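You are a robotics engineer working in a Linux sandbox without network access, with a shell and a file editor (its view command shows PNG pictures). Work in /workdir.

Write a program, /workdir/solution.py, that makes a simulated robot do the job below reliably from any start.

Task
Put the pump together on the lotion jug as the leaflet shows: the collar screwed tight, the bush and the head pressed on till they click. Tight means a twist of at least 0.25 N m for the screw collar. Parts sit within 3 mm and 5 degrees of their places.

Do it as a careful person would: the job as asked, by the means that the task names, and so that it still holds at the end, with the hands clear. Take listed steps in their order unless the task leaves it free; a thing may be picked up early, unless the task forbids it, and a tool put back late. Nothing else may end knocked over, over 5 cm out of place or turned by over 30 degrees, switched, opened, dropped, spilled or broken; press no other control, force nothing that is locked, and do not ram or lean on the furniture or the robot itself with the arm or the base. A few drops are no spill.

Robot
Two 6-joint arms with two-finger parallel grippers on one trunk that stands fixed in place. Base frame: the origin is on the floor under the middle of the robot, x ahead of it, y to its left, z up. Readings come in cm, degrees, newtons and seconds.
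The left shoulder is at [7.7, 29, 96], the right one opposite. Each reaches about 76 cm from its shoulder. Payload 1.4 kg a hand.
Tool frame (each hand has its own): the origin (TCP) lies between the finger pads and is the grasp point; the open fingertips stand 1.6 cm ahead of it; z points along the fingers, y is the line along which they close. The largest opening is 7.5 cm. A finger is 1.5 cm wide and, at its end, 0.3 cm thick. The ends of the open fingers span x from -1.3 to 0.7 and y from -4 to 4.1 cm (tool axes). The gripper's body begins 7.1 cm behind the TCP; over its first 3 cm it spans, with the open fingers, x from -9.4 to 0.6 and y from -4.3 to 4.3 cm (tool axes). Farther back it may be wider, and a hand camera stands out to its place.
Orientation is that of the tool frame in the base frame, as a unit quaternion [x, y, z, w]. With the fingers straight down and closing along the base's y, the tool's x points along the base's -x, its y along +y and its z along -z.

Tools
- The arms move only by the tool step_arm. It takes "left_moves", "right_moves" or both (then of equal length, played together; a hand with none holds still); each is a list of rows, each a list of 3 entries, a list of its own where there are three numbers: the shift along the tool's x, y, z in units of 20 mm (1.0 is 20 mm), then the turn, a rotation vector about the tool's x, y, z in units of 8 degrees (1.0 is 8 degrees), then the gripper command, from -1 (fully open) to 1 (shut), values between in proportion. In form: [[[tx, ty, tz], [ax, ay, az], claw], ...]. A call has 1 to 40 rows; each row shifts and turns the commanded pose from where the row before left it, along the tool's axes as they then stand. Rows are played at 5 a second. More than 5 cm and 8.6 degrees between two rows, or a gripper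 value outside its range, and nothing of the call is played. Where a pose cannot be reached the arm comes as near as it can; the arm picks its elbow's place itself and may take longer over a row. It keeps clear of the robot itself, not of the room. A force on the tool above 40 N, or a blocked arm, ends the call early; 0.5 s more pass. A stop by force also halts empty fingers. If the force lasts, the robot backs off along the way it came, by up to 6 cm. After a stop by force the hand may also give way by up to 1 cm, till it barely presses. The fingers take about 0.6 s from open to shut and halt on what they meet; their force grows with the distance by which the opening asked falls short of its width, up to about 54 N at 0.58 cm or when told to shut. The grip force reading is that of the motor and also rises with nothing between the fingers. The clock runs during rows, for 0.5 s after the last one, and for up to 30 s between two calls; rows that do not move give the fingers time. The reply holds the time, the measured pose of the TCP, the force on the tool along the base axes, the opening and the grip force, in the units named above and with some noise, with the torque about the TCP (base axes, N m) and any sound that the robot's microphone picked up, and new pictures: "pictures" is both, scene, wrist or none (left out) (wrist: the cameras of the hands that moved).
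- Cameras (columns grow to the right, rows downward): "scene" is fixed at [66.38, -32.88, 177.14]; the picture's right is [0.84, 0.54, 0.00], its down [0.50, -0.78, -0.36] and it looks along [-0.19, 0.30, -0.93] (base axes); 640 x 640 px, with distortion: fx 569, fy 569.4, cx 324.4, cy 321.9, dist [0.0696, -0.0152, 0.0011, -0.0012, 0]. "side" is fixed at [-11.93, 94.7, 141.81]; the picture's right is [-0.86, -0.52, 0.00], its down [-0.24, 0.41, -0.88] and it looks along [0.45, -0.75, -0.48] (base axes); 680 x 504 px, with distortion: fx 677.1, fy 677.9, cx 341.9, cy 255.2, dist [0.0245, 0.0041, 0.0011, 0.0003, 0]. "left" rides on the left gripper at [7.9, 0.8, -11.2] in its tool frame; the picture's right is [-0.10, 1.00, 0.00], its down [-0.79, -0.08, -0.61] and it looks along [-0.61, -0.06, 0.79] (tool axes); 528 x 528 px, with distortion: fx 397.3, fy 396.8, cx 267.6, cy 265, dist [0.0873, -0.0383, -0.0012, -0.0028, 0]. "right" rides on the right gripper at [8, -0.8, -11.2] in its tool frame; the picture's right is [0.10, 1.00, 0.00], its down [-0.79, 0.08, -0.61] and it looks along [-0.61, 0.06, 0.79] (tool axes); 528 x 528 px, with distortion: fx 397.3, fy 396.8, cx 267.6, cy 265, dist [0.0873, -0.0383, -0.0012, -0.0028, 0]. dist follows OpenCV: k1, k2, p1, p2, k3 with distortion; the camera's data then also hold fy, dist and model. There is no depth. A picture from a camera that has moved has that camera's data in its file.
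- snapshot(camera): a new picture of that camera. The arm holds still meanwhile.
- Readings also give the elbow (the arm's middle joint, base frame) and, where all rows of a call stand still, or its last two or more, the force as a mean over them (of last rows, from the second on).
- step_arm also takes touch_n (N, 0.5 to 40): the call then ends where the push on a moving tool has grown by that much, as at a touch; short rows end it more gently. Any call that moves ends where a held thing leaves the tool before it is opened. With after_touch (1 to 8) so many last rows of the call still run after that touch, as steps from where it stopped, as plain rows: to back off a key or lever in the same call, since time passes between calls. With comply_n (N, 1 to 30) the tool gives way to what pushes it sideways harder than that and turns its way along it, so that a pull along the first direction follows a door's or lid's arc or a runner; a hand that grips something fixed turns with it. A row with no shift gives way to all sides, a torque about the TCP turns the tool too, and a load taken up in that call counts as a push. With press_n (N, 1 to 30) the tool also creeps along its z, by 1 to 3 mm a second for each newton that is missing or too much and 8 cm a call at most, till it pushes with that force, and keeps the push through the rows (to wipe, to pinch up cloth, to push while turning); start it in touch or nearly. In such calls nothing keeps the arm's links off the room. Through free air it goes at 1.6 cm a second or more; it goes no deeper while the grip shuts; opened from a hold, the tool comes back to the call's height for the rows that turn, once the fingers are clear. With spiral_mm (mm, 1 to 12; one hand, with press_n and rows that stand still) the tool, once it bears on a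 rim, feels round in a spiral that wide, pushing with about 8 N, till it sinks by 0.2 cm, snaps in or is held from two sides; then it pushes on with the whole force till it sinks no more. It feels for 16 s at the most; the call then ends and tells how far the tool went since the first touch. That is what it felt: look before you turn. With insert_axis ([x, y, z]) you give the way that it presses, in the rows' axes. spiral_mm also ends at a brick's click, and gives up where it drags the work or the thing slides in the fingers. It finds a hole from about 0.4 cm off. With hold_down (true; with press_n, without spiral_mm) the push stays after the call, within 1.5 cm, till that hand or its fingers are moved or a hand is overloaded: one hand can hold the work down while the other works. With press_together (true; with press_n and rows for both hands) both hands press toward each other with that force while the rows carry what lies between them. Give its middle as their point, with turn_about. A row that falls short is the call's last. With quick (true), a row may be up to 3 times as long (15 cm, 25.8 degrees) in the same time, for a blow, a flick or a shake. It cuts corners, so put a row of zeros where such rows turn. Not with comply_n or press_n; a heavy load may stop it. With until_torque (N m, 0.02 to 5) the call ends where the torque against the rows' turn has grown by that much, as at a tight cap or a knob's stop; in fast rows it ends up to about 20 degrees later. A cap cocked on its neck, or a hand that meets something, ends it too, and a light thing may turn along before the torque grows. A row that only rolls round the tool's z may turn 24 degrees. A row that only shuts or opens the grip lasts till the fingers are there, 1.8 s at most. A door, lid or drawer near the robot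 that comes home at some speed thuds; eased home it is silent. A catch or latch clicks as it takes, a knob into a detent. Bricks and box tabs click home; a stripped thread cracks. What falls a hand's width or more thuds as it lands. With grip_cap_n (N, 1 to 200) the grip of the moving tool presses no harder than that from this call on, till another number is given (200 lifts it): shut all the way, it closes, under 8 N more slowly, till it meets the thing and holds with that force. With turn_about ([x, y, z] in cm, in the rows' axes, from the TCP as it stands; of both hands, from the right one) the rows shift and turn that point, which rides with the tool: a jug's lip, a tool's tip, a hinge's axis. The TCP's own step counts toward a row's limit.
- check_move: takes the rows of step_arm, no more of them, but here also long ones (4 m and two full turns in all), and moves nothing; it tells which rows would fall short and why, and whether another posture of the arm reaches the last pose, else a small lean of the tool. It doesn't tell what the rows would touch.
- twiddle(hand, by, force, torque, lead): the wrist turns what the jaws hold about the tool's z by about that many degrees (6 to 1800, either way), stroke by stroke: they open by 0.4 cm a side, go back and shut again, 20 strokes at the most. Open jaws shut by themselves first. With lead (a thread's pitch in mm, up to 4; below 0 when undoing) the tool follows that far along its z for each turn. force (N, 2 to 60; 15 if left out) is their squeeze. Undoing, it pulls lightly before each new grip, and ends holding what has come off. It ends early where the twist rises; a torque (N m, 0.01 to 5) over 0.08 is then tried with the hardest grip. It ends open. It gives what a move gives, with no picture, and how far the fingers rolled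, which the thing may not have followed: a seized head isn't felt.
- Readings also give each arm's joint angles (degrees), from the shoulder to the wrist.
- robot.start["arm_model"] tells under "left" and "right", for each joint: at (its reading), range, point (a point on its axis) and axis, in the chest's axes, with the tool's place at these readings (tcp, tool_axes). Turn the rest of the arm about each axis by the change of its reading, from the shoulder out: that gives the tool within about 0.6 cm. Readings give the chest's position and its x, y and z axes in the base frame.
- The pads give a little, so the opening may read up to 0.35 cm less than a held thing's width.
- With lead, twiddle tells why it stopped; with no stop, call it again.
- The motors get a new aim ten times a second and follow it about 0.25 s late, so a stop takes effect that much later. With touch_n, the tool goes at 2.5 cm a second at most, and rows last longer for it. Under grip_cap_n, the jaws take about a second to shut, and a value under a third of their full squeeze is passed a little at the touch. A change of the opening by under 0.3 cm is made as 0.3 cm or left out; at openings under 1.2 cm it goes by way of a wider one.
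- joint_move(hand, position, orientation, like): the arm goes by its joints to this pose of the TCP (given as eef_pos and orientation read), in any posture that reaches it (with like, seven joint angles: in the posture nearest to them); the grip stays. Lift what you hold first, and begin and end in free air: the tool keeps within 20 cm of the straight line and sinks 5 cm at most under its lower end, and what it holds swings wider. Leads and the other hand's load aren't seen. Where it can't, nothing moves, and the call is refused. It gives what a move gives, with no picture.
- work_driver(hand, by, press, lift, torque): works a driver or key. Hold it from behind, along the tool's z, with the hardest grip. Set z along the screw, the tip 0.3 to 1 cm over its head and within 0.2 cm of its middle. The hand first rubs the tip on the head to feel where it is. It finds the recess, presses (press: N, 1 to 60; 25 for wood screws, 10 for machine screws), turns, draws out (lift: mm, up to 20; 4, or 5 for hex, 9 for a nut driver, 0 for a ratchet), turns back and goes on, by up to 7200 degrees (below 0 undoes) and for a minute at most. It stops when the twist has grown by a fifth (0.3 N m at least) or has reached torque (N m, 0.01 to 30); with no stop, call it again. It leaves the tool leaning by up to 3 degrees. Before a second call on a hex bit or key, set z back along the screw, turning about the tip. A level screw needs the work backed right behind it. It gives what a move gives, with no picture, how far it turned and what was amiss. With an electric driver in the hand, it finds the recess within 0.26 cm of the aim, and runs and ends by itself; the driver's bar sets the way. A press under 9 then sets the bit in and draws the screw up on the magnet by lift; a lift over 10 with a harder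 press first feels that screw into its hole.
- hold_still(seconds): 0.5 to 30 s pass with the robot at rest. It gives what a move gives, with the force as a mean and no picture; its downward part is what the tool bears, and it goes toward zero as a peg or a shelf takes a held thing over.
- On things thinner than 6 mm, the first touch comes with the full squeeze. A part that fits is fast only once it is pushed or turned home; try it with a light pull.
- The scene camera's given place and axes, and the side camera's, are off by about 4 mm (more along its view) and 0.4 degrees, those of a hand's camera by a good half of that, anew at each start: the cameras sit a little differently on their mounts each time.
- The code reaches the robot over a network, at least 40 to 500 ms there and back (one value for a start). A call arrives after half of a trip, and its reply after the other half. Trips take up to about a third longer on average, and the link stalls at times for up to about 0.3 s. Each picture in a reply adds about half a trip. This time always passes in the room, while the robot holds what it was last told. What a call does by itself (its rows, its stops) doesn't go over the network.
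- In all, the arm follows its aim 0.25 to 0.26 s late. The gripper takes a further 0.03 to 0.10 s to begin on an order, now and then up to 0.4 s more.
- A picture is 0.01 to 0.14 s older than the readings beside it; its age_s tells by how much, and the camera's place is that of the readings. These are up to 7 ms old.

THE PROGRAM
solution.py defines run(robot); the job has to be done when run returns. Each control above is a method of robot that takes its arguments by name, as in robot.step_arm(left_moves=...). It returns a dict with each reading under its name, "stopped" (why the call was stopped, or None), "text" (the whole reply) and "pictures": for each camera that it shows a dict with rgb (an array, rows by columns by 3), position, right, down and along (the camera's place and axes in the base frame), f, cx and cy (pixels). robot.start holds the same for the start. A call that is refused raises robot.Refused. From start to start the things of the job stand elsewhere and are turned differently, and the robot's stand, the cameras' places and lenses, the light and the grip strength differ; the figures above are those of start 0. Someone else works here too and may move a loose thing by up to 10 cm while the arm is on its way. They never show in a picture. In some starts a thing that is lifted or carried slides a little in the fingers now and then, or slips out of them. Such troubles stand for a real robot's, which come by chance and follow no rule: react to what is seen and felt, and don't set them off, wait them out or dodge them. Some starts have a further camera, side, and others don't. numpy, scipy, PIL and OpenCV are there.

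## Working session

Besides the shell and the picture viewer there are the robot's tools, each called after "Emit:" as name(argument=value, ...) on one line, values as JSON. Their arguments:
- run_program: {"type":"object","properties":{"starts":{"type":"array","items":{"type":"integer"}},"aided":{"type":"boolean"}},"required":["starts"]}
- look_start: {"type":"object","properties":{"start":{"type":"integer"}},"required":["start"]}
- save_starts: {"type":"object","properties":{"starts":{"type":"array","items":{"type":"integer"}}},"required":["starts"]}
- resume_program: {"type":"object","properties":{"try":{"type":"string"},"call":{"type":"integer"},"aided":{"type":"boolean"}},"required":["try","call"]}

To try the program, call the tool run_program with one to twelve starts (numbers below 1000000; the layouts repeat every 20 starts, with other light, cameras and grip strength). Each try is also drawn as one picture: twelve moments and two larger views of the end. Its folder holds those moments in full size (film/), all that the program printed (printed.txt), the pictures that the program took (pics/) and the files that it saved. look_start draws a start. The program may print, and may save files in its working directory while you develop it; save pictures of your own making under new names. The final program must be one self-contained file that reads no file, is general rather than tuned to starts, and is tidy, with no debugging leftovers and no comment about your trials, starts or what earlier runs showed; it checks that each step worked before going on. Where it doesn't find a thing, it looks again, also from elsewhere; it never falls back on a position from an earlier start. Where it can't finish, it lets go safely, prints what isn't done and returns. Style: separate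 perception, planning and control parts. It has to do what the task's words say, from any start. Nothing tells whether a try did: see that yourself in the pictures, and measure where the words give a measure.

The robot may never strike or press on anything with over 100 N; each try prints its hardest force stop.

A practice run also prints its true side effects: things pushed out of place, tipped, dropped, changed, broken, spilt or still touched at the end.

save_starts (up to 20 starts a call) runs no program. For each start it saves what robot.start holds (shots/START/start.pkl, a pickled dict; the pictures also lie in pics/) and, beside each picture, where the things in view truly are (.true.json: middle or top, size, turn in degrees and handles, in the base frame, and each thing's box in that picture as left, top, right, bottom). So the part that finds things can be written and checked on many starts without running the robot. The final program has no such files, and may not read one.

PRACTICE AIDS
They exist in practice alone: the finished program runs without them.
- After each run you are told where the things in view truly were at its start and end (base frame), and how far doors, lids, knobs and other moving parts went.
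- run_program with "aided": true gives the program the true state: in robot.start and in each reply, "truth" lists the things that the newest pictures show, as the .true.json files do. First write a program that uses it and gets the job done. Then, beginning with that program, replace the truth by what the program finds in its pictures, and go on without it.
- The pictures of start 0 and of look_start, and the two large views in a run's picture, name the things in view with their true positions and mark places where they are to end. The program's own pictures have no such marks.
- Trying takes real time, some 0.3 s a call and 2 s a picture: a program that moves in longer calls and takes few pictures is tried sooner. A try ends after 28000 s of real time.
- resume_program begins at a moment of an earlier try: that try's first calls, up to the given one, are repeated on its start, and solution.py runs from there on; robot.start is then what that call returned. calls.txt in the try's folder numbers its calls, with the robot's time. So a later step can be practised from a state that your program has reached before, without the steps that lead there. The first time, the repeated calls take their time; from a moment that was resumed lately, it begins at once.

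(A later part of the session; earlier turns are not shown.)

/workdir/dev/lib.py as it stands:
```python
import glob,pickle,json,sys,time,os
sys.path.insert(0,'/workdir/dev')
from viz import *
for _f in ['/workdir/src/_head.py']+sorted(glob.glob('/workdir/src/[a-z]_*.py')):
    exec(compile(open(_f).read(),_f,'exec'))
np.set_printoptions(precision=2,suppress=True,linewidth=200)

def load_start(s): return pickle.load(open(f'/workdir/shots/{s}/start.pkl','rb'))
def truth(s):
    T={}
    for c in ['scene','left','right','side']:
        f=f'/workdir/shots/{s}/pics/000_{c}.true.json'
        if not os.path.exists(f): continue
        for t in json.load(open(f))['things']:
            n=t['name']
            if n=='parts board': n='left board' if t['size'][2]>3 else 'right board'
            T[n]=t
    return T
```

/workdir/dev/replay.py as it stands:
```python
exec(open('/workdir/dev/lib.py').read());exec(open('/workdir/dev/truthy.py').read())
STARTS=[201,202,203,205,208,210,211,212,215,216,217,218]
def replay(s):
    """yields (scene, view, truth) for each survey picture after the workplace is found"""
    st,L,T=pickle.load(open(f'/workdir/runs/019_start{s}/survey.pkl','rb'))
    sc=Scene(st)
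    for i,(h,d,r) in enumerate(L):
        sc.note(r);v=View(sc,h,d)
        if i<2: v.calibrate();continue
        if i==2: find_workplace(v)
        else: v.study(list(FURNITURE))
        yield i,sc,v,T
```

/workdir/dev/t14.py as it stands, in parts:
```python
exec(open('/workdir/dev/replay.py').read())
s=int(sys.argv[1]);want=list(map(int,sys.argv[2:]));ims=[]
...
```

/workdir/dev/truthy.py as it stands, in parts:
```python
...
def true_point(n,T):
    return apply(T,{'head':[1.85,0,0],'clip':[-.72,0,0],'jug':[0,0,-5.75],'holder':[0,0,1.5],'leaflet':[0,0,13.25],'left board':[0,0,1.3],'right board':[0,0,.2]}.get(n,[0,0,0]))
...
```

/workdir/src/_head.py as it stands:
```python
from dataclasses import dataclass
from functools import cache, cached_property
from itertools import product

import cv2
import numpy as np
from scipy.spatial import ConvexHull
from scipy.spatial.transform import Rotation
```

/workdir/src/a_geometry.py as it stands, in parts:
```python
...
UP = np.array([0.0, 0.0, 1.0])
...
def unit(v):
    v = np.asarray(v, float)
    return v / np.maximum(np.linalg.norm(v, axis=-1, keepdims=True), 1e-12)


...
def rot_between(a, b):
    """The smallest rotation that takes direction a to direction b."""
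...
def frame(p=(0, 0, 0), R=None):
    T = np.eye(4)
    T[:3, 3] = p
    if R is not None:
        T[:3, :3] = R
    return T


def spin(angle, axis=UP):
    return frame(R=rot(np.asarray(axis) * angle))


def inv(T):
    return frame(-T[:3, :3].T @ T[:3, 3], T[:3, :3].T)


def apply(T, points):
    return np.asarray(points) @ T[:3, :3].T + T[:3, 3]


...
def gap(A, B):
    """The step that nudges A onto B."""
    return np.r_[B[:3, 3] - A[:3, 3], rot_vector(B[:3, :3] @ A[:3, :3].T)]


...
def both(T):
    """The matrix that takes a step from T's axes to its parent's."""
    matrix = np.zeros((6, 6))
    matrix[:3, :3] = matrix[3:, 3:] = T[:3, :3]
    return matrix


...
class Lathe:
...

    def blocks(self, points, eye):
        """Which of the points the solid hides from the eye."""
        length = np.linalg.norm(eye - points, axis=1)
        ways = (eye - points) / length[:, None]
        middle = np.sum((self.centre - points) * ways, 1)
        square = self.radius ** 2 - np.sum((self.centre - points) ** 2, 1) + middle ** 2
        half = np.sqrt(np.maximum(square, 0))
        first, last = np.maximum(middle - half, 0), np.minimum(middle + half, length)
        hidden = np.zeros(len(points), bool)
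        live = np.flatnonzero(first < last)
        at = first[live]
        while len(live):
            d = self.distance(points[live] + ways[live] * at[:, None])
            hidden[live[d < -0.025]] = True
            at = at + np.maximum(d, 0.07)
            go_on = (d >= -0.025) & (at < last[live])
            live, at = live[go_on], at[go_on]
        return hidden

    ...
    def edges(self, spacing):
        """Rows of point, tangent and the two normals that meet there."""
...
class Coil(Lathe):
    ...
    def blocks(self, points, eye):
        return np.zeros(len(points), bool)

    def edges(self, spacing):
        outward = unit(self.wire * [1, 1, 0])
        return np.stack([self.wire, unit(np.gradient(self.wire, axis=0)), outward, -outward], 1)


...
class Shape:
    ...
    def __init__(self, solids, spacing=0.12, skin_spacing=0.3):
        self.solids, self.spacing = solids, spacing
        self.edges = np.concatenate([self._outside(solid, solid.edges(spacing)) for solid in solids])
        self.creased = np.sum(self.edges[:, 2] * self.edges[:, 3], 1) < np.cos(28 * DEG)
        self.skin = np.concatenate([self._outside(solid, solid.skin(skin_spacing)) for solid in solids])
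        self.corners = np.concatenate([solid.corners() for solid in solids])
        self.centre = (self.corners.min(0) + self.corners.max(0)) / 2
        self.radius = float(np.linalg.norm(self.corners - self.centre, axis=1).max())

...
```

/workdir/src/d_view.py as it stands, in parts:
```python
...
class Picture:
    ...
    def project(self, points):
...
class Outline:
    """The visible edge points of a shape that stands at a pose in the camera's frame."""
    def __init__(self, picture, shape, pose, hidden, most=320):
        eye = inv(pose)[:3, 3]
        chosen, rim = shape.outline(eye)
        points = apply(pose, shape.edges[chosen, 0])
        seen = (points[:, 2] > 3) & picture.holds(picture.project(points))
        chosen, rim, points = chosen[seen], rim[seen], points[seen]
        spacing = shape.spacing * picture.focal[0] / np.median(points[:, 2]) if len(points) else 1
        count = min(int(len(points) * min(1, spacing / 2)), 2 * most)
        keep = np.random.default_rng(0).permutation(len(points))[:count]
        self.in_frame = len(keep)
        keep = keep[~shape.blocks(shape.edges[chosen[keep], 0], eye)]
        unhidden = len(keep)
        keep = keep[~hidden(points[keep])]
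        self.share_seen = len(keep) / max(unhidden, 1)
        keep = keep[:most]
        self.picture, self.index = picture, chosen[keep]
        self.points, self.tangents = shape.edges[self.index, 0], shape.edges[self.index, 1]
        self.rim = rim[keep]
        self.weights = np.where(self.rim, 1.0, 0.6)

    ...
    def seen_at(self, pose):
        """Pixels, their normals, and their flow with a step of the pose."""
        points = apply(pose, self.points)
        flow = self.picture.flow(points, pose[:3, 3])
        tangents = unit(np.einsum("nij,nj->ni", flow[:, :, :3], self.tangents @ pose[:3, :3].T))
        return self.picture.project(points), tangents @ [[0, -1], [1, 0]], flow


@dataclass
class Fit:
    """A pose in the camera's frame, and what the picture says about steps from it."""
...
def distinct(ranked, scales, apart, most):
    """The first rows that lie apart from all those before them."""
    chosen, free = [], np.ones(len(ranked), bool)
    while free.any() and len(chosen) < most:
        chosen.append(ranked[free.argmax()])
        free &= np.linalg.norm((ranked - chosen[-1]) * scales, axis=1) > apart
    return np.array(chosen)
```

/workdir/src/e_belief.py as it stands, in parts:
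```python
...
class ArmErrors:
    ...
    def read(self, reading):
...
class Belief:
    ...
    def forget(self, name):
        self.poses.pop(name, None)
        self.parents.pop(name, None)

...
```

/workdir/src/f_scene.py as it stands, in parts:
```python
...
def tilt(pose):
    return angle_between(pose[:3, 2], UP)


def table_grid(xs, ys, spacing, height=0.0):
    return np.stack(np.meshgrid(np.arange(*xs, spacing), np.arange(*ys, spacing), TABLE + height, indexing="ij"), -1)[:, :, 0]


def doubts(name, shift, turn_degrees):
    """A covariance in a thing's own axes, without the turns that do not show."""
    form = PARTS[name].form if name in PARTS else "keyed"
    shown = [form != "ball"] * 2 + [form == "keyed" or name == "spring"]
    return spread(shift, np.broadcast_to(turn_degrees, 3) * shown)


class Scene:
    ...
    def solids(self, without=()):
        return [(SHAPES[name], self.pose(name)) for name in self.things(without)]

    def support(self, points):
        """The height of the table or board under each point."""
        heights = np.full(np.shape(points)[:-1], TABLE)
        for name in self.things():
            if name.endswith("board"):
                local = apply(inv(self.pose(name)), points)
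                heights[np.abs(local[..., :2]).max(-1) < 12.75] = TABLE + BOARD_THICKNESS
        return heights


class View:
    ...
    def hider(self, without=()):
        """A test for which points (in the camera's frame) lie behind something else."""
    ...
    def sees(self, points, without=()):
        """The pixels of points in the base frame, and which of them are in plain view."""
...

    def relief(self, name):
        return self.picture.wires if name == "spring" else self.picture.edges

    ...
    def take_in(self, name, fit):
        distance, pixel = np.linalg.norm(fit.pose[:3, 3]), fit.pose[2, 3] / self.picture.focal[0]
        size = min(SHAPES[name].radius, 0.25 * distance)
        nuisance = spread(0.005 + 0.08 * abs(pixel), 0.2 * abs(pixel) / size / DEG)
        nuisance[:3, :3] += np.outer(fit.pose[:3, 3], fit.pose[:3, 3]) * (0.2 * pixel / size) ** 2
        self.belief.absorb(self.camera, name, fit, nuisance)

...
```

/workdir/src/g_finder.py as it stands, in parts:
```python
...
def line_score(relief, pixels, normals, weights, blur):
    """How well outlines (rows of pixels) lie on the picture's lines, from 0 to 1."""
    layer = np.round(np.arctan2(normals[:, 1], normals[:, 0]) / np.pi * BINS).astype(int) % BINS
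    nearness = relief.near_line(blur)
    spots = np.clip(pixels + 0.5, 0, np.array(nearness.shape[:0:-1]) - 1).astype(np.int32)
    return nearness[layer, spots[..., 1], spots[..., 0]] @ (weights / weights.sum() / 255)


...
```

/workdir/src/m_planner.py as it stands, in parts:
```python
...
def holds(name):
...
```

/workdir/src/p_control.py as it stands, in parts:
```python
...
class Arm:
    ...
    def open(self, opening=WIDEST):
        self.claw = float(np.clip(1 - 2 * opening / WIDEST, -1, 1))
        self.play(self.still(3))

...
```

View /workdir/pics/v.png

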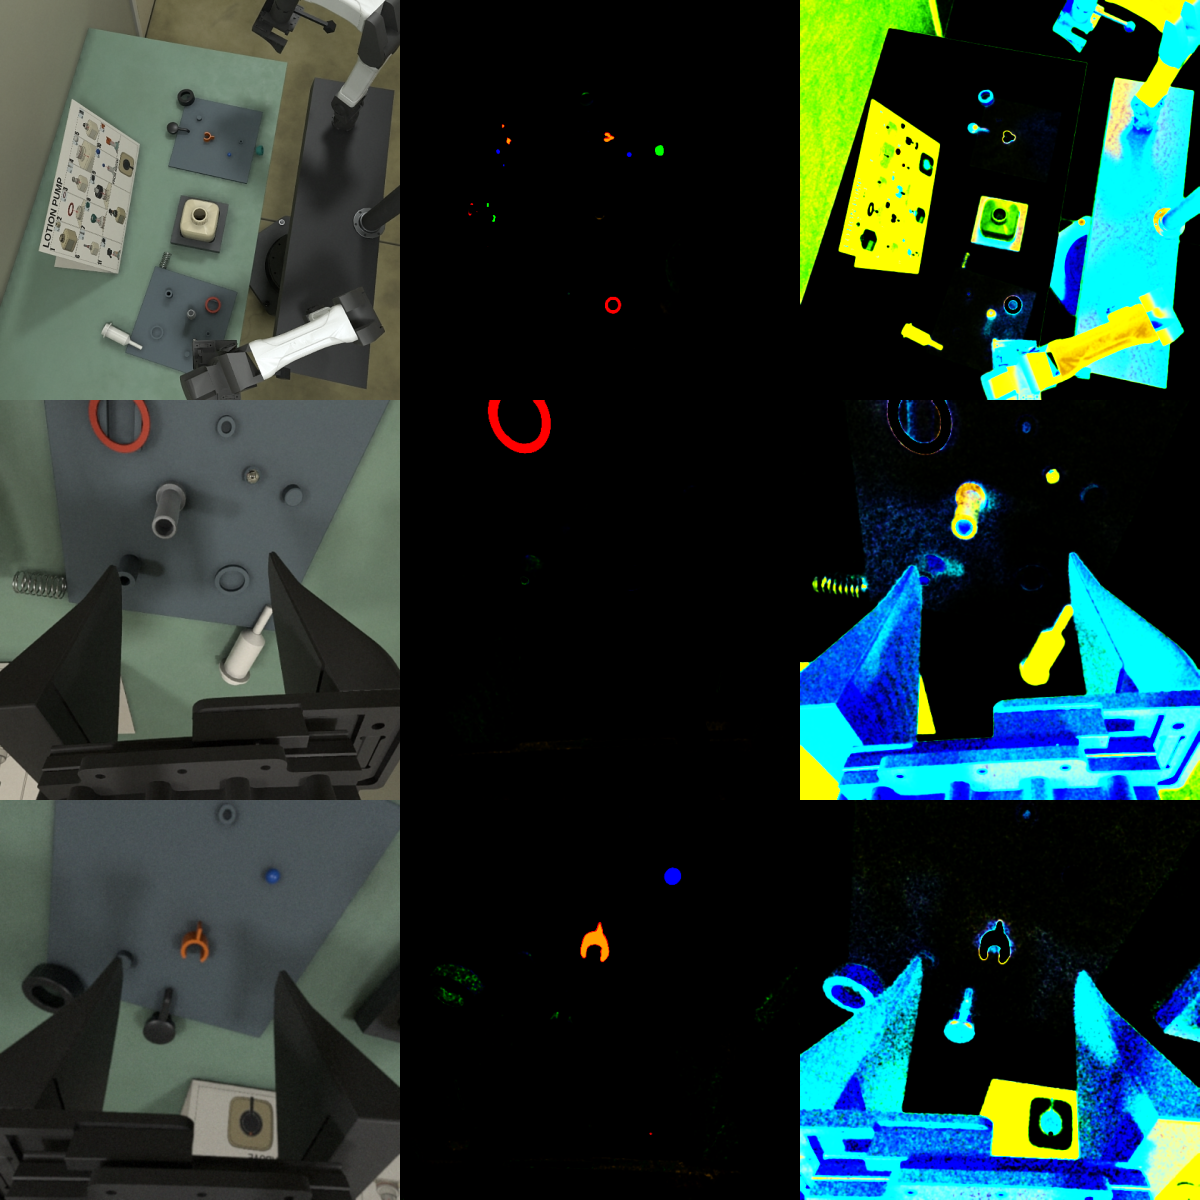

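```bash
cd /workdir; cat >> src/g_finder.py <<'E'


def likely_spots(view, name, most=3):
    """Points just over the table where the picture has a part's colour, the most promising first."""
    cell, radius = 0.3, SHAPES[name].radius
    grid = table_grid((view.scene.front_edge(), 90), (-62, 62), cell, 1.5)
    pixels, free = view.sees(grid[::2, ::2], [name])
    free = cv2.erode(free.astype(np.uint8), np.ones((2, 2))).repeat(2, 0).repeat(2, 1)[:grid.shape[0], :grid.shape[1]]
    likeness = view.likeness(name, view.picture.project(apply(inv(view.pose), grid))) * free
    score = cv2.GaussianBlur(likeness, (0, 0), 0.45 * min(radius, 3.5) / cell)
    peaks = (score > 0.08) & (score == cv2.dilate(score, np.ones((7, 7))))
    return list(distinct(grid[peaks][np.argsort(-score[peaks])], 1, radius + 0.5, most))


def resting_poses(name):
    """The ways in which a part can lie on a level surface, with its middle over the origin."""
    part = PARTS[name]
    for down in part.rests:
        pose = frame(R=rot_between(down, -UP)) @ frame(-part.shape.centre)
        pose[2, 3] -= apply(pose, part.shape.corners)[:, 2].min()
        alike = part.form == "ball" or part.form == "round" and down in (UPRIGHT, UPSIDE_DOWN)
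        for yaw in np.linspace(0, 2 * np.pi, 1 if alike else int(9 * part.shape.radius), endpoint=False):
            yield spin(yaw) @ pose


def guesses_at(view, name, spot):
    """Resting poses near a spot, each with how well it suits the picture's colours and lines."""
    shape, picture, back, eye = SHAPES[name], view.picture, inv(view.pose), view.pose[:3, 3]
    reach = 0.5 * shape.radius + 0.2
    shifts = np.array([(x, y, 0) for x, y in product(np.linspace(-reach, reach, 13), repeat=2)])
    moves = (shifts @ back[:3, :3].T)[:, None]
    blur = 2 if reach / 6 * picture.focal[0] / np.linalg.norm(spot - eye) < 3 else 4
    for rest in resting_poses(name):
        floor = float(view.scene.support(spot))
        middle = eye + (spot - eye) * (floor + apply(rest, shape.centre)[2] - eye[2]) / (spot[2] - eye[2])
        pose = frame([*middle[:2], floor]) @ rest
        outline = Outline(picture, shape, back @ pose, lambda points: np.zeros(len(points), bool), 70)
        skin = view.facing(shape, back @ pose, 50)
        if len(outline) > 10 and len(skin):
            lines = line_score(view.relief(name), picture.project(apply(back @ pose, outline.points) + moves),
                               outline.seen_at(back @ pose)[1], outline.weights, blur)
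            score = lines + view.likeness(name, picture.project(skin + moves)).mean(1)
            yield score.max(), frame(shifts[score.argmax()]) @ pose


def find_part(view, name):
    """Searches a picture for a loose part, and enters it in the scene if it is there."""
    guesses = sorted((guess for spot in likely_spots(view, name) for guess in guesses_at(view, name, spot)),
                     key=lambda guess: -guess[0])
    back, best = inv(view.pose), (0.0, None, None)
    for score, pose in guesses[:6]:
        if score < 0.75 * guesses[0][0]:
            break
        guess = back @ pose
        slack = both(guess) @ doubts(name, 0.35, (8, 8, 100 if name == "spring" else 8)) @ both(guess).T
        fit = view.fit(name, guess, slack)
        if fit.count > 14:
            fit = view.fit(name, fit.pose, slack / 4)
            colour = view.colour_share(name, fit.pose)
            worth = fit.support + 0.5 * colour - 0.003 * gap(guess, fit.pose) @ np.linalg.pinv(slack) @ gap(guess, fit.pose)
            DEBUG.append((name,round(score,2),round(fit.support,2),round(colour,2),round(fit.share_seen,2),fit.count,round(worth,2),view.pose@fit.pose))
            if fit.support > 0.55 and colour > 0.5 and fit.share_seen > 0.6 and worth > best[0]:
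                best = (worth, fit, pose)
    if best[1] is not None:
        view.belief.put(name, view.pose @ best[1].pose, doubts(name, 0.5, (8, 8, 100 if name == "spring" else 8)))
        view.take_in(name, best[1])
    return best[1] is not None
E
python - <<'E'
p='/workdir/src/f_scene.py';s=open(p).read()
s=s.replace('''    def relief(self, name):''','''    def facing(self, shape, pose, most):
        """Some points of a shape's skin that face the camera, in the camera's frame."""
        eye, skin = inv(pose)[:3, 3], shape.skin[np.random.default_rng(0).permutation(len(shape.skin))[:8 * most]]
        points = skin[np.sum(unit(eye - skin[:, 0]) * skin[:, 1], 1) > 0.4, 0]
        return apply(pose, points[~shape.blocks(points, eye)][:most])

    def colour_share(self, name, pose):
        """How much of what is seen of a part at this pose has that part's colour."""
        points = apply(pose, SHAPES[name].solids[0].wire) if name == "spring" else self.facing(SHAPES[name], pose, 200)
        points = points[self.picture.holds(self.picture.project(points))]
        points = points[~self.hider([name])(points)]
        return float(self.likeness(name, self.picture.project(points)).mean()) if len(points) > 4 else 1.0

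    def relief(self, name):''')
s=s.replace('''    def support(self, points):''','''    def front_edge(self):
        """The x before which no table is to be expected."""
        return min(self.pose(name)[0, 3] for name in ("left board", "right board")) - 17.0

    def support(self, points):''')
open(p,'w').write(s)
E
cat > dev/t15.py <<'E'
exec(open('/workdir/dev/replay.py').read())
DEBUG=[];rec=[]
for s in STARTS[int(sys.argv[1])::2]:
    for i,sc,v,T in replay(s):
        if i==2: continue
        for n in PARTS:
            if n not in T: continue
            DEBUG.clear();t=time.time();ok=find_part(v,n);t=time.time()-t
            px,seen=v.sees(np.array([T[n]['centre']],float))
            e=true_point(n,sc.pose(n))-T[n]['centre'] if ok else None
            rec.append((s,i,n,ok,bool(seen[0]),e,tilt(sc.pose(n))/DEG if ok else None,T[n]['tilt'],t,[(d[1:7],np.linalg.norm(true_point(n,d[7])-T[n]['centre'])) for d in DEBUG],px[0],sc.pose(n)))  if ok else rec.append((s,i,n,ok,bool(seen[0]),None,None,T[n]['tilt'],t,[(d[1:7],np.linalg.norm(true_point(n,d[7])-T[n]['centre'])) for d in DEBUG],px[0],None))
            sc.belief.forget(n)
pickle.dump(rec,open(f'/workdir/dev/find{sys.argv[1]}.pkl','wb'))
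E
cat > dev/t16.py <<'E'
exec(open('/workdir/dev/lib.py').read())
rec=sum([pickle.load(open(f'/workdir/dev/find{k}.pkl','rb')) for k in (0,1)],[])
for n in PARTS:
    R=[r for r in rec if r[2]==n];good=[r for r in R if r[3] and np.linalg.norm(r[5])<1.3]
    print('%-10s'%n,'seen',sum(r[4] for r in R),'good',len(good),'false',sum(r[3] for r in R)-len(good),'starts',len({r[0] for r in good}),'t %.2f max %.1f'%(np.mean([r[8] for r in R]),max(r[8] for r in R)),'err',np.percentile([np.linalg.norm(r[5]) for r in good],[50,95]),
      'tilt err',np.percentile([min(abs(r[6]-r[7]),abs(180-r[6]-r[7])) for r in good],[50,90,100]))
    if len(sys.argv)>1 and n.startswith(sys.argv[1]):
        for r in R:
            if (r[3] and r not in good) or (r[4] and not r[3]): print('   ',r[0],r[1],'FALSE' if r[3] else 'miss',r[10].round(),[(tuple(map(float,d)),round(float(e),1)) for d,e in r[9][:2]])
E
export OMP_NUM_THREADS=1; time (python dev/t15.py 0 & python dev/t15.py 1; wait); python dev/t16.py
```

```text
gasket     seen 32 good 30 false 1 starts 12 t 0.09 max 0.3 err [0.49 0.77] tilt err [ 0.77  2.46 10.31]
barrel     seen 7 good 20 false 4 starts 11 t 1.19 max 1.7 err [0.42 0.96] tilt err [ 0.25  2.32 10.01]
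steel ball seen 34 good 1 false 20 starts 1 t 0.12 max 0.2 err [0.57 0.57] tilt err [0. 0. 0.]
spring     seen 30 good 10 false 2 starts 7 t 0.63 max 0.9 err [0.52 0.76] tilt err [ 4.65 30.61 32.72]
piston     seen 11 good 13 false 10 starts 9 t 0.82 max 1.2 err [0.4  1.01] tilt err [ 0.28  2.   11.36]
bush       seen 12 good 23 false 3 starts 12 t 0.22 max 1.0 err [0.58 1.06] tilt err [ 1.13 12.58 47.29]
collar     seen 21 good 25 false 12 starts 10 t 0.88 max 1.2 err [0.51 0.95] tilt err [0.73 1.26 6.5 ]
blue ball  seen 13 good 25 false 2 starts 12 t 0.04 max 0.1 err [0.49 0.98] tilt err [0. 0. 0.]
clip       seen 18 good 26 false 2 starts 11 t 0.23 max 1.0 err [0.49 0.94] tilt err [ 0.98  8.85 47.95]
head       seen 19 good 29 false 7 starts 11 t 3.44 max 4.4 err [0.69 1.1 ] tilt err [0.68 1.47 3.46]
real	6m40.064s
user	12m45.463s
sys	0m0.841s
```

```bash
cd /workdir; for n in steel spring piston collar head barrel bush; do python dev/t16.py $n | awk -v n=$n 'index($0,n)==1{p=1;print;next} /^[a-z]/{p=0} p' | cut -c1-150 | head -14; done
```

```text
steel ball seen 34 good 1 false 20 starts 1 t 0.12 max 0.2 err [0.57 0.57] tilt err [0. 0. 0.]
    201 3 FALSE [ 695. -165.] [((1.36, 0.44, 0.96, 1.0, 25.0, 0.92), 58.6), ((1.35, 0.41, 0.94, 1.0, 26.0, 0.88), 56.6)]
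    201 4 FALSE [ 554. -163.] [((1.37, 0.56, 0.93, 0.88, 22.0, 1.02), 58.9), ((1.26, 0.42, 0.94, 1.0, 29.0, 0.89), 40.5)]
    201 5 FALSE [449.  91.] [((1.39, 0.39, 1.0, 1.0, 40.0, 0.89), 23.7), ((1.25, 0.69, 0.86, 1.0, 41.0, 1.12), 8.6)]
    201 6 FALSE [392. 212.] [((1.44, 0.54, 0.93, 0.68, 28.0, 0.99), 25.2), ((1.28, 0.35, 1.0, 1.0, 47.0, 0.85), 10.9)]
    201 8 FALSE [716. -42.] [((1.53, 0.61, 1.0, 0.75, 24.0, 1.11), 53.8), ((1.45, 0.4, 0.94, 1.0, 33.0, 0.86), 56.4)]
    201 10 FALSE [ 703. -132.] [((1.36, 0.5, 1.0, 1.0, 27.0, 1.0), 60.2), ((1.33, 0.57, 0.93, 1.0, 29.0, 1.04), 58.2)]
    203 4 FALSE [499. 108.] [((1.41, 0.59, 1.0, 1.0, 33.0, 1.09), 15.8), ((1.32, 0.42, 0.85, 1.0, 30.0, 0.85), 46.2)]
    203 5 FALSE [427. 262.] [((1.33, 0.25, 0.5, 1.0, 31.0, 0.49), 14.8), ((1.3, 0.47, 0.98, 1.0, 31.0, 0.96), 14.3)]
    203 6 FALSE [352. 341.] [((1.31, 0.49, 0.77, 1.0, 43.0, 0.85), 8.1), ((1.15, 0.72, 0.89, 1.0, 40.0, 1.13), 3.0)]
    203 7 miss [453. 281.] [((1.2, 0.49, 0.91, 1.0, 30.0, 0.94), 44.0), ((1.18, 0.51, 1.0, 0.47, 16.0, 1.01), 52.4)]
    208 4 miss [253. 130.] [((1.58, 0.43, 1.0, 1.0, 33.0, 0.93), 17.0), ((1.35, 0.26, 0.87, 1.0, 33.0, 0.7), 14.8)]
    208 5 FALSE [223. 263.] [((1.56, 0.66, 1.0, 1.0, 29.0, 1.16), 19.0), ((1.29, 0.52, 1.0, 1.0, 28.0, 1.02), 20.7)]
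    208 6 FALSE [141. 328.] [((1.41, 0.59, 0.7, 1.0, 48.0, 0.94), 24.1), ((1.35, 0.59, 0.97, 1.0, 46.0, 1.06), 11.7)]
spring     seen 30 good 10 false 2 starts 7 t 0.63 max 0.9 err [0.52 0.76] tilt err [ 4.65 30.61 32.72]
    201 4 miss [498.  41.] [((1.28, 0.34, 1.0, 0.45, 148.0, 0.84), 28.2), ((1.28, 0.29, 0.47, 0.63, 208.0, 0.48), 27.7)]
    201 5 miss [431. 205.] [((1.18, 0.21, 0.66, 1.0, 320.0, 0.53), 23.3), ((1.18, 0.5, 0.84, 1.0, 320.0, 0.92), 0.3)]
    201 7 miss [509. 277.] [((1.31, 0.4, 0.96, 0.54, 139.0, 0.87), 30.3), ((1.31, 0.3, 0.88, 0.26, 67.0, 0.73), 30.9)]
    215 5 miss [  4. 169.] [((1.26, 0.54, 0.57, 1.0, 320.0, 0.82), 21.1), ((1.2, 0.27, 0.99, 1.0, 320.0, 0.75), 31.4)]
    202 4 miss [365. 144.] [((1.54, 0.54, 0.94, 0.94, 320.0, 1.0), 0.7), ((1.43, 0.44, 0.91, 0.92, 320.0, 0.88), 2.7)]
    202 5 FALSE [320. 283.] [((1.31, 0.6, 0.84, 0.98, 320.0, 0.99), 10.7), ((1.3, 0.25, 0.72, 1.0, 320.0, 0.6), 8.8)]
    202 6 miss [235. 359.] [((1.32, 0.23, 0.78, 1.0, 320.0, 0.61), 8.9), ((1.31, 0.29, 0.75, 1.0, 320.0, 0.67), 9.6)]
    202 7 miss [354. 290.] [((1.43, 0.33, 1.0, 1.0, 266.0, 0.82), 8.5), ((1.4, 0.33, 1.0, 1.0, 266.0, 0.81), 8.5)]
    205 3 miss [474.   3.] [((1.23, 0.14, 0.81, 0.35, 94.0, 0.54), 37.3), ((1.22, 0.14, 0.99, 0.41, 110.0, 0.63), 37.1)]
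    205 4 miss [ 97. 137.] [((1.34, 0.26, 0.91, 0.54, 209.0, 0.71), 15.1), ((1.34, 0.37, 1.0, 0.34, 128.0, 0.85), 15.9)]
    205 5 FALSE [ 53. 240.] [((1.38, 0.57, 0.84, 1.0, 320.0, 0.97), 18.0), ((1.25, 0.21, 1.0, 0.91, 320.0, 0.69), 26.6)]
    205 7 miss [306. 202.] [((1.29, 0.19, 0.98, 0.95, 227.0, 0.68), 27.8), ((1.26, 0.18, 0.99, 1.0, 241.0, 0.67), 27.6)]
    210 4 miss [470.  28.] [((1.32, 0.22, 1.0, 1.0, 320.0, 0.71), 14.8), ((1.32, 0.17, 0.78, 0.95, 320.0, 0.56), 15.8)]
piston     seen 11 good 13 false 10 starts 9 t 0.82 max 1.2 err [0.4  1.01] tilt err [ 0.28  2.   11.36]
    201 4 miss [66. 77.] [((1.48, 0.34, 0.73, 0.99, 159.0, 0.68), 32.3), ((1.44, 0.4, 0.72, 0.99, 156.0, 0.73), 32.4)]
    201 5 FALSE [112. 220.] [((1.64, 0.61, 0.89, 0.87, 239.0, 1.05), 1.4), ((1.46, 0.5, 0.86, 0.99, 212.0, 0.92), 4.2)]
    201 7 miss [432. 172.] [((1.52, 0.41, 0.94, 0.88, 146.0, 0.88), 39.7), ((1.45, 0.32, 0.72, 0.48, 78.0, 0.67), 32.5)]
    203 7 miss [521. 270.] [((1.27, 0.28, 0.88, 0.97, 197.0, 0.73), 48.7), ((1.27, 0.23, 0.7, 1.0, 185.0, 0.58), 51.4)]
    215 8 FALSE [711. -84.] [((1.53, 0.51, 0.89, 0.55, 108.0, 0.95), 71.1), ((1.49, 0.58, 0.83, 0.61, 108.0, 0.99), 71.2)]
    217 5 FALSE [ 463. -112.] [((1.49, 0.58, 0.7, 1.0, 295.0, 0.91), 12.0), ((1.47, 0.43, 0.47, 0.96, 320.0, 0.66), 13.6)]
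    202 7 FALSE [437. 263.] [((1.45, 0.61, 0.74, 0.86, 107.0, 0.96), 17.2), ((1.4, 0.37, 0.67, 0.86, 106.0, 0.7), 15.5)]
    202 8 FALSE [722. 214.] [((1.49, 0.63, 0.8, 0.37, 67.0, 1.02), 43.6), ((1.37, 0.41, 0.83, 0.37, 80.0, 0.83), 43.7)]
    205 4 FALSE [286. -68.] [((1.42, 0.46, 0.89, 0.74, 132.0, 0.89), 27.3), ((1.41, 0.49, 0.81, 0.21, 47.0, 0.89), 27.9)]
    205 7 FALSE [470. 253.] [((1.41, 0.57, 0.79, 0.72, 78.0, 0.96), 23.5), ((1.3, 0.38, 0.56, 1.0, 130.0, 0.63), 24.6)]
    210 4 FALSE [139. 179.] [((1.59, 0.44, 1.0, 1.0, 234.0, 0.92), 7.5), ((1.57, 0.33, 0.99, 1.0, 268.0, 0.82), 7.7)]
    212 4 miss [502. 117.] [((1.5, 0.41, 0.66, 0.89, 158.0, 0.71), 19.6), ((1.48, 0.48, 0.76, 1.0, 174.0, 0.86), 20.1)]
    212 5 miss [452. 257.] [((1.56, 0.44, 0.93, 1.0, 219.0, 0.89), 15.2), ((1.5, 0.5, 0.89, 1.0, 159.0, 0.94), 20.2)]
collar     seen 21 good 25 false 12 starts 10 t 0.88 max 1.2 err [0.51 0.95] tilt err [0.73 1.26 6.5 ]
    208 6 FALSE [-194.   38.] [((1.3, 0.56, 0.64, 0.76, 213.0, 0.87), 54.4), ((1.26, 0.44, 0.69, 0.79, 178.0, 0.78), 54.6)]
    208 10 FALSE [546. -28.] [((1.19, 0.28, 0.79, 0.95, 119.0, 0.67), 2.3), ((1.16, 0.56, 0.81, 1.0, 49.0, 0.94), 2.1)]
    217 5 FALSE [-195.  285.] [((1.41, 0.82, 0.61, 0.38, 78.0, 1.11), 39.2), ((1.35, 0.97, 1.0, 0.62, 181.0, 1.45), 40.7)]
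    202 6 FALSE [-195.  139.] [((1.12, 0.68, 0.5, 1.0, 320.0, 0.89), 46.0), ((1.05, 0.43, 0.56, 1.0, 240.0, 0.69), 46.9)]
    202 7 FALSE [ 119. -195.] [((1.36, 0.73, 0.95, 0.79, 176.0, 1.21), 48.7), ((1.36, 0.44, 0.94, 0.87, 181.0, 0.91), 48.3)]
    202 9 miss [437.  16.] [((1.27, 0.31, 0.64, 0.65, 225.0, 0.62), 19.7), ((1.26, 0.29, 0.72, 0.86, 320.0, 0.64), 18.4)]
    205 5 FALSE [-195.  249.] [((1.38, 0.76, 0.58, 0.66, 219.0, 1.04), 62.2), ((1.25, 0.78, 0.74, 0.66, 201.0, 1.14), 62.2)]
    205 8 miss [ 4. 78.] [((1.24, 0.3, 0.78, 1.0, 232.0, 0.67), 2.3), ((1.23, 0.33, 0.77, 0.97, 232.0, 0.71), 2.3)]
    210 7 FALSE [-170. -171.] [((1.14, 0.66, 0.84, 0.72, 112.0, 1.05), 60.7), ((1.01, 0.23, 0.38, 0.64, 169.0, 0.42), 61.6)]
    210 9 miss [53. 51.] [((1.17, 0.8, 0.45, 1.0, 320.0, 1.02), 0.4), ((1.06, 0.14, 0.63, 1.0, 320.0, 0.44), 18.5)]
    216 4 FALSE [-194.   47.] [((1.36, 0.98, 1.0, 0.64, 132.0, 1.48), 78.0), ((1.31, 0.98, 0.12, 0.36, 51.0, 1.04), 77.1)]
    218 7 FALSE [ -28. -157.] [((1.4, 0.59, 0.8, 0.95, 210.0, 0.98), 13.0), ((1.34, 0.52, 0.82, 0.68, 237.0, 0.92), 13.0)]
    218 8 FALSE [363. -58.] [((1.2, 0.63, 0.92, 1.0, 76.0, 1.06), 2.6), ((1.2, 0.19, 0.77, 1.0, 231.0, 0.57), 11.9)]
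head       seen 19 good 29 false 7 starts 11 t 3.44 max 4.4 err [0.69 1.1 ] tilt err [0.68 1.47 3.46]
    201 3 miss [  2. 187.] [((1.33, 0.31, 0.87, 0.96, 158.0, 0.74), 22.0), ((1.3, 0.37, 0.89, 1.0, 151.0, 0.81), 22.5)]
    203 3 miss [ 78. 285.] [((1.42, 0.3, 0.89, 1.0, 215.0, 0.74), 17.2), ((1.4, 0.35, 0.92, 1.0, 184.0, 0.8), 17.9)]
    208 7 FALSE [-183. -108.] [((1.11, 0.32, 0.47, 1.0, 64.0, 0.53), 67.0), ((1.07, 0.49, 0.98, 1.0, 38.0, 0.97), 66.6)]
    215 3 miss [181. 316.] [((1.38, 0.31, 0.9, 1.0, 182.0, 0.75), 20.2), ((1.38, 0.45, 0.87, 0.98, 154.0, 0.88), 22.5)]
    215 7 FALSE [-192.  -15.] [((1.37, 0.37, 0.88, 1.0, 84.0, 0.77), 19.9), ((1.28, 0.42, 0.71, 0.8, 79.0, 0.77), 21.5)]
    217 3 FALSE [126. 291.] [((1.48, 0.53, 0.92, 0.5, 110.0, 0.98), 11.9), ((1.42, 0.66, 0.91, 0.31, 48.0, 1.11), 10.8)]
    202 3 miss [109. 263.] [((1.33, 0.22, 0.64, 1.0, 71.0, 0.53), 20.2), ((1.33, 0.46, 0.81, 0.81, 99.0, 0.86), 19.7)]
    205 3 FALSE [153. 267.] [((1.34, 0.88, 0.85, 0.47, 57.0, 1.3), 3.2), ((1.32, 0.82, 0.81, 0.51, 64.0, 1.21), 3.3)]
    216 3 miss [213. 305.] [((1.23, 0.32, 0.68, 1.0, 167.0, 0.65), 3.1), ((1.21, 0.39, 0.74, 1.0, 96.0, 0.75), 2.6)]
    218 3 miss [ 19. 184.] [((1.47, 0.96, 1.0, 0.22, 22.0, 1.46), 17.5), ((1.4, 0.32, 0.74, 0.96, 170.0, 0.68), 14.9)]
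    218 7 FALSE [-170. -171.] [((1.28, 0.57, 0.53, 1.0, 148.0, 0.81), 54.6), ((1.24, 0.46, 0.67, 1.0, 173.0, 0.76), 54.7)]
    218 9 FALSE [240. 112.] [((1.58, 0.88, 0.87, 0.94, 226.0, 1.29), 2.3), ((1.48, 0.87, 0.87, 0.95, 225.0, 1.29), 2.3)]
    218 10 FALSE [337. 183.] [((1.56, 0.81, 0.88, 0.94, 241.0, 1.23), 2.1), ((1.56, 0.81, 0.89, 0.94, 241.0, 1.23), 2.1)]
barrel     seen 7 good 20 false 4 starts 11 t 1.19 max 1.7 err [0.42 0.96] tilt err [ 0.25  2.32 10.01]
    201 4 FALSE [ 447. -193.] [((1.57, 0.21, 0.87, 0.69, 177.0, 0.64), 47.5), ((1.53, 0.33, 0.99, 0.89, 306.0, 0.81), 48.6)]
    203 5 miss [368. 363.] [((1.09, 0.29, 0.63, 0.53, 157.0, 0.6), 2.4), ((1.08, 0.3, 0.58, 0.62, 191.0, 0.58), 2.9)]
    208 4 miss [362. 243.] [((1.56, 0.43, 1.0, 0.19, 43.0, 0.92), 24.4), ((1.54, 0.31, 0.96, 0.21, 50.0, 0.79), 24.4)]
    208 5 miss [318. 354.] [((1.69, 0.37, 0.93, 0.68, 186.0, 0.84), 1.2), ((1.65, 0.4, 0.92, 0.68, 188.0, 0.84), 1.3)]
    211 9 FALSE [722. 302.] [((1.05, 0.46, 0.51, 0.56, 74.0, 0.71), 20.4), ((1.02, 0.0, 0.52, 0.14, 16.0, 0.26), 19.7)]
    215 6 miss [278. 367.] [((1.48, 0.75, 0.88, 0.48, 157.0, 1.18), 0.3), ((1.47, 0.75, 0.88, 0.48, 152.0, 1.18), 0.6)]
    202 6 miss [331. 365.] [((1.45, 0.44, 1.0, 0.37, 125.0, 0.94), 2.2), ((1.43, 0.46, 0.99, 0.32, 110.0, 0.94), 1.7)]
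    205 4 miss [414. 194.] [((1.47, 0.37, 0.85, 0.75, 120.0, 0.79), 37.8), ((1.45, 0.4, 0.86, 0.74, 118.0, 0.83), 37.7)]
    210 6 miss [182. 348.] [((1.08, 0.22, 0.4, 0.77, 312.0, 0.41), 3.0), ((1.02, 0.21, 0.44, 0.75, 300.0, 0.42), 2.5)]
    212 4 FALSE [324. -86.] [((1.68, 0.48, 0.77, 0.85, 319.0, 0.85), 28.1), ((1.64, 0.55, 0.75, 0.98, 320.0, 0.91), 27.8)]
    218 9 FALSE [720.  44.] [((1.38, 0.44, 0.93, 0.58, 48.0, 0.9), 51.2), ((1.31, 0.53, 0.95, 0.47, 37.0, 1.0), 51.2)]
bush       seen 12 good 23 false 3 starts 12 t 0.22 max 1.0 err [0.58 1.06] tilt err [ 1.13 12.58 47.29]
    202 3 miss [149. 134.] [((1.25, 0.24, 0.79, 1.0, 244.0, 0.63), 1.0), ((1.25, 0.34, 0.86, 1.0, 196.0, 0.77), 0.8)]
    212 10 FALSE [545.  32.] [((1.42, 0.75, 1.0, 1.0, 28.0, 1.25), 1.8), ((1.37, 0.45, 0.29, 1.0, 122.0, 0.57), 1.8)]
    218 9 FALSE [434.  -7.] [((1.57, 0.85, 1.0, 0.83, 174.0, 1.32), 2.5), ((1.52, 0.51, 0.95, 0.88, 254.0, 0.98), 2.3)]
    218 10 FALSE [549.  39.] [((1.67, 0.78, 1.0, 0.81, 247.0, 1.26), 2.4), ((1.58, 0.42, 1.0, 0.94, 320.0, 0.91), 2.4)]
```

```bash
cd /workdir; python - <<'E'
p='/workdir/src/f_scene.py';s=open(p).read()
a=s.index('    def facing(self');b=s.index('    def relief(self')
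s=s[:a]+'''    def colour_shares(self, name, pose):
        """How much of what is seen inside a part's outline, and just around it, has that part's colour."""
        hidden, shares = self.hider([name]), []
        for points in silhouette(SHAPES[name], pose):
            pixels = self.picture.project(points)
            pixels = pixels[self.picture.holds(pixels) & ~hidden(points)]
            shares.append(float(self.likeness(name, pixels).mean()) if len(pixels) > 4 else 0.5)
        return shares

'''+s[b:]
open(p,'w').write(s)
p='/workdir/src/a_geometry.py';s=open(p).read()
s=s.replace('''    def blocks(self, points, eye):
        return np.zeros(len(points), bool)

''','')
s=s.replace('''        self.solids, self.spacing = solids, spacing
''','''        self.solids, self.spacing, self.see_through = solids, spacing, isinstance(solids[0], Coil)
''')
open(p,'w').write(s)
p='/workdir/src/d_view.py';s=open(p).read()
s=s.replace('''        self.in_frame = len(keep)
        keep = keep[~shape.blocks(shape.edges[chosen[keep], 0], eye)]
''','''        keep = keep if shape.see_through else keep[~shape.blocks(shape.edges[chosen[keep], 0], eye)]
''')
s=s.replace('''        self.share_seen = len(keep) / max(unhidden, 1)
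''','''        self.share_seen, self.share_framed = len(keep) / max(unhidden, 1), seen.mean()
''')
s=s.replace('''@dataclass
class Fit:''','''def silhouette(shape, pose):
    """Points in the camera's frame whose pixels a shape covers, and points whose pixels lie just around it."""
    centre, back, step = apply(pose, shape.centre), inv(pose), (shape.radius + 0.5) / 13
    grid = np.stack(np.meshgrid(np.arange(-13, 14), np.arange(-13, 14), 0), -1).reshape(-1, 3) * step
    grid = grid @ rot_between(UP, centre).T + centre
    covered = shape.blocks(apply(back, 2 * grid), back[:3, 3])
    away = cv2.distanceTransform((~covered).astype(np.uint8).reshape(27, 27), cv2.DIST_L2, 3).ravel() * step
    return grid[covered], grid[(away > 0.2) & (away < 0.5 + step)]


@dataclass
class Fit:''')
open(p,'w').write(s)
p='/workdir/src/g_finder.py';s=open(p).read()
a=s.index('def likely_spots')
s=s[:a]+'''def likely_spots(view, name):
    """Points just over the table where the picture has a patch of a part's colour, the most promising first."""
    cell, radius = 0.3, min(SHAPES[name].radius, 3.0)
    grid = table_grid((view.scene.front_edge(), 90), (-62, 62), cell, 1.5)
    free = view.sees(grid[::2, ::2], [name])[1].astype(np.uint8)
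    free = cv2.erode(free, np.ones((2, 2))).repeat(2, 0).repeat(2, 1)[:grid.shape[0], :grid.shape[1]]
    likeness = view.likeness(name, view.picture.project(apply(inv(view.pose), grid)))
    score = (cv2.GaussianBlur(likeness * free, (0, 0), 0.55 * radius / cell)
             - 1.3 * cv2.GaussianBlur(likeness, (0, 0), 1.8 * radius / cell))
    peaks = (score > 0.03) & (score == cv2.dilate(score, np.ones((7, 7))))
    return list(distinct(grid[peaks][np.argsort(-score[peaks])], 1, radius + 0.5, 6 if radius < 1.5 else 3))


def resting_poses(name):
    """The ways in which a part can lie on a level surface, with its middle over the origin."""
    part = PARTS[name]
    for down in part.rests:
        pose = frame(R=rot_between(down, -UP)) @ frame(-part.shape.centre)
        pose[2, 3] -= apply(pose, part.shape.corners)[:, 2].min()
        alike = part.form == "ball" or part.form == "round" and down in (UPRIGHT, UPSIDE_DOWN)
        for yaw in np.linspace(0, 2 * np.pi, 1 if alike else 12 + int(3 * part.shape.radius), endpoint=False):
            yield spin(yaw) @ pose


def guesses_at(view, name, spot):
    """Resting poses near a spot, each with how well it suits the picture's colours and lines."""
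    shape, picture, back, eye = SHAPES[name], view.picture, inv(view.pose), view.pose[:3, 3]
    reach, floor = 0.5 * shape.radius + 0.2, float(view.scene.support(spot))
    shifts = np.array([(x, y, 0) for x, y in product(np.linspace(-reach, reach, 11), repeat=2)])
    moves = (shifts @ back[:3, :3].T)[:, None]
    blur = 2 if reach / 5 * picture.focal[0] / np.linalg.norm(spot - eye) < 3 else 4
    for rest in resting_poses(name):
        middle = eye + (spot - eye) * (floor + apply(rest, shape.centre)[2] - eye[2]) / (spot[2] - eye[2])
        pose = frame([*middle[:2], floor]) @ rest
        inside, around = (view.likeness(name, picture.project(points[::len(points) // 50 + 1] + moves)).mean(1)
                          for points in silhouette(shape, back @ pose))
        if (inside - around).max() > 0.15:
            outline = Outline(picture, shape, back @ pose, lambda points: np.zeros(len(points), bool), 70)
            if len(outline) > 10:
                pixels = picture.project(apply(back @ pose, outline.points) + moves)
                lines = line_score(view.relief(name), pixels, outline.seen_at(back @ pose)[1], outline.weights, blur)
                score = lines + inside - around
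                yield score.max(), frame(shifts[score.argmax()]) @ pose


def sightings(view, name):
    """Fits of a loose part that a picture bears out, each with its worth."""
    slack = doubts(name, 0.35, (8, 8, 100 if name == "spring" else 8))
    spots = [spot for spot in likely_spots(view, name) if np.linalg.norm(spot - view.pose[:3, 3]) < 48]
    guesses = sorted((guess for spot in spots for guess in guesses_at(view, name, spot)), key=lambda guess: -guess[0])
    for score, pose in guesses[:5]:
        guess = inv(view.pose) @ pose
        covariance = both(guess) @ slack @ both(guess).T
        fit = view.fit(name, guess, covariance) if score > 0.8 * guesses[0][0] else Fit(guess)
        if fit.support > 0.35:
            fit = view.fit(name, fit.pose, covariance / 4)
            inside, around = view.colour_shares(name, fit.pose)
            strain = gap(guess, fit.pose) @ np.linalg.pinv(covariance) @ gap(guess, fit.pose)
            framed = Outline(view.picture, SHAPES[name], fit.pose, lambda points: np.zeros(len(points), bool), 70).share_framed
            DEBUG.append((name,score,fit.support,inside,around,fit.share_seen,framed,fit.count,strain,view.pose@fit.pose))
            yield fit
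'''
open(p,'w').write(s)
E
cat > dev/t15.py <<'E'
exec(open('/workdir/dev/replay.py').read())
DEBUG=[];rec=[]
for s in STARTS[int(sys.argv[1])::2]:
    for i,sc,v,T in replay(s):
        if i==2: continue
        for n in PARTS:
            if n not in T: continue
            DEBUG.clear();t=time.time();list(sightings(v,n));t=time.time()-t
            px,seen=v.sees(np.array([T[n]['centre']],float))
            rec.append((s,i,n,bool(seen[0]),px[0],t,list(DEBUG),T))
pickle.dump(rec,open(f'/workdir/dev/find{sys.argv[1]}.pkl','wb'))
E
export OMP_NUM_THREADS=1; time (python dev/t15.py 0 & python dev/t15.py 1; wait)
cat > dev/t16.py <<'E'
exec(open('/workdir/dev/lib.py').read())
rec=sum([pickle.load(open(f'/workdir/dev/find{k}.pkl','rb')) for k in (0,1)],[])
for n in PARTS:
    R=[r for r in rec if r[2]==n];G=[];B=[]
    for r in R:
        c=[(d[2]+d[3]-d[4]-.004*d[8],np.linalg.norm(true_point(n,d[9])-r[7][n]['centre']),d,r) for d in r[6] if d[5]>.7 and d[6]>.85 and d[7]>14]
        g=[x for x in c if x[1]<(3 if r[0]==218 else 1.7)];b=[x for x in c if x[1]>=(3 if r[0]==218 else 1.7)]
        if g: G.append(max(g,key=lambda x:x[0]))
        if b: B.append(max(b,key=lambda x:x[0]))
    f=lambda X,k:np.percentile([x[2][k] for x in X],[5,50,95]) if X else None
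    print('%-10s'%n,'seen',sum(r[3] for r in R),'good',len(G),'starts',len({x[3][0] for x in G}),'t %.2f max %.1f'%(np.mean([r[5] for r in R]),max(r[5] for r in R)),'sup',f(G,2),'in',f(G,3),'out',f(G,4))
    print('    good worth',np.sort([x[0] for x in G])[:8],'bad',np.sort([x[0] for x in B])[::-1][:6])
    if len(sys.argv)>1:
      for x in sorted(B,key=lambda x:-x[0])[:3]:
        near=min(((np.linalg.norm(x[2][9][:3,3]-t['centre']),m) for m,t in x[3][7].items()));print('       bad',x[3][:2],np.array(x[2][2:9]),x[2][9][:3,3],near[1],round(near[0],1))
E
python dev/t16.py 1
```

```text
real	3m29.922s
user	6m38.238s
sys	0m0.707s
Traceback (most recent call last):
  File "/workdir/dev/t16.py", line 6, in <module>
    c=[(d[2]+d[3]-d[4]-.004*d[8],np.linalg.norm(true_point(n,d[9])-r[7][n]['centre']),d,r) for d in r[6] if d[5]>.7 and d[6]>.85 and d[7]>14]
                                                ^^^^^^^^^^
NameError: name 'true_point' is not defined
```

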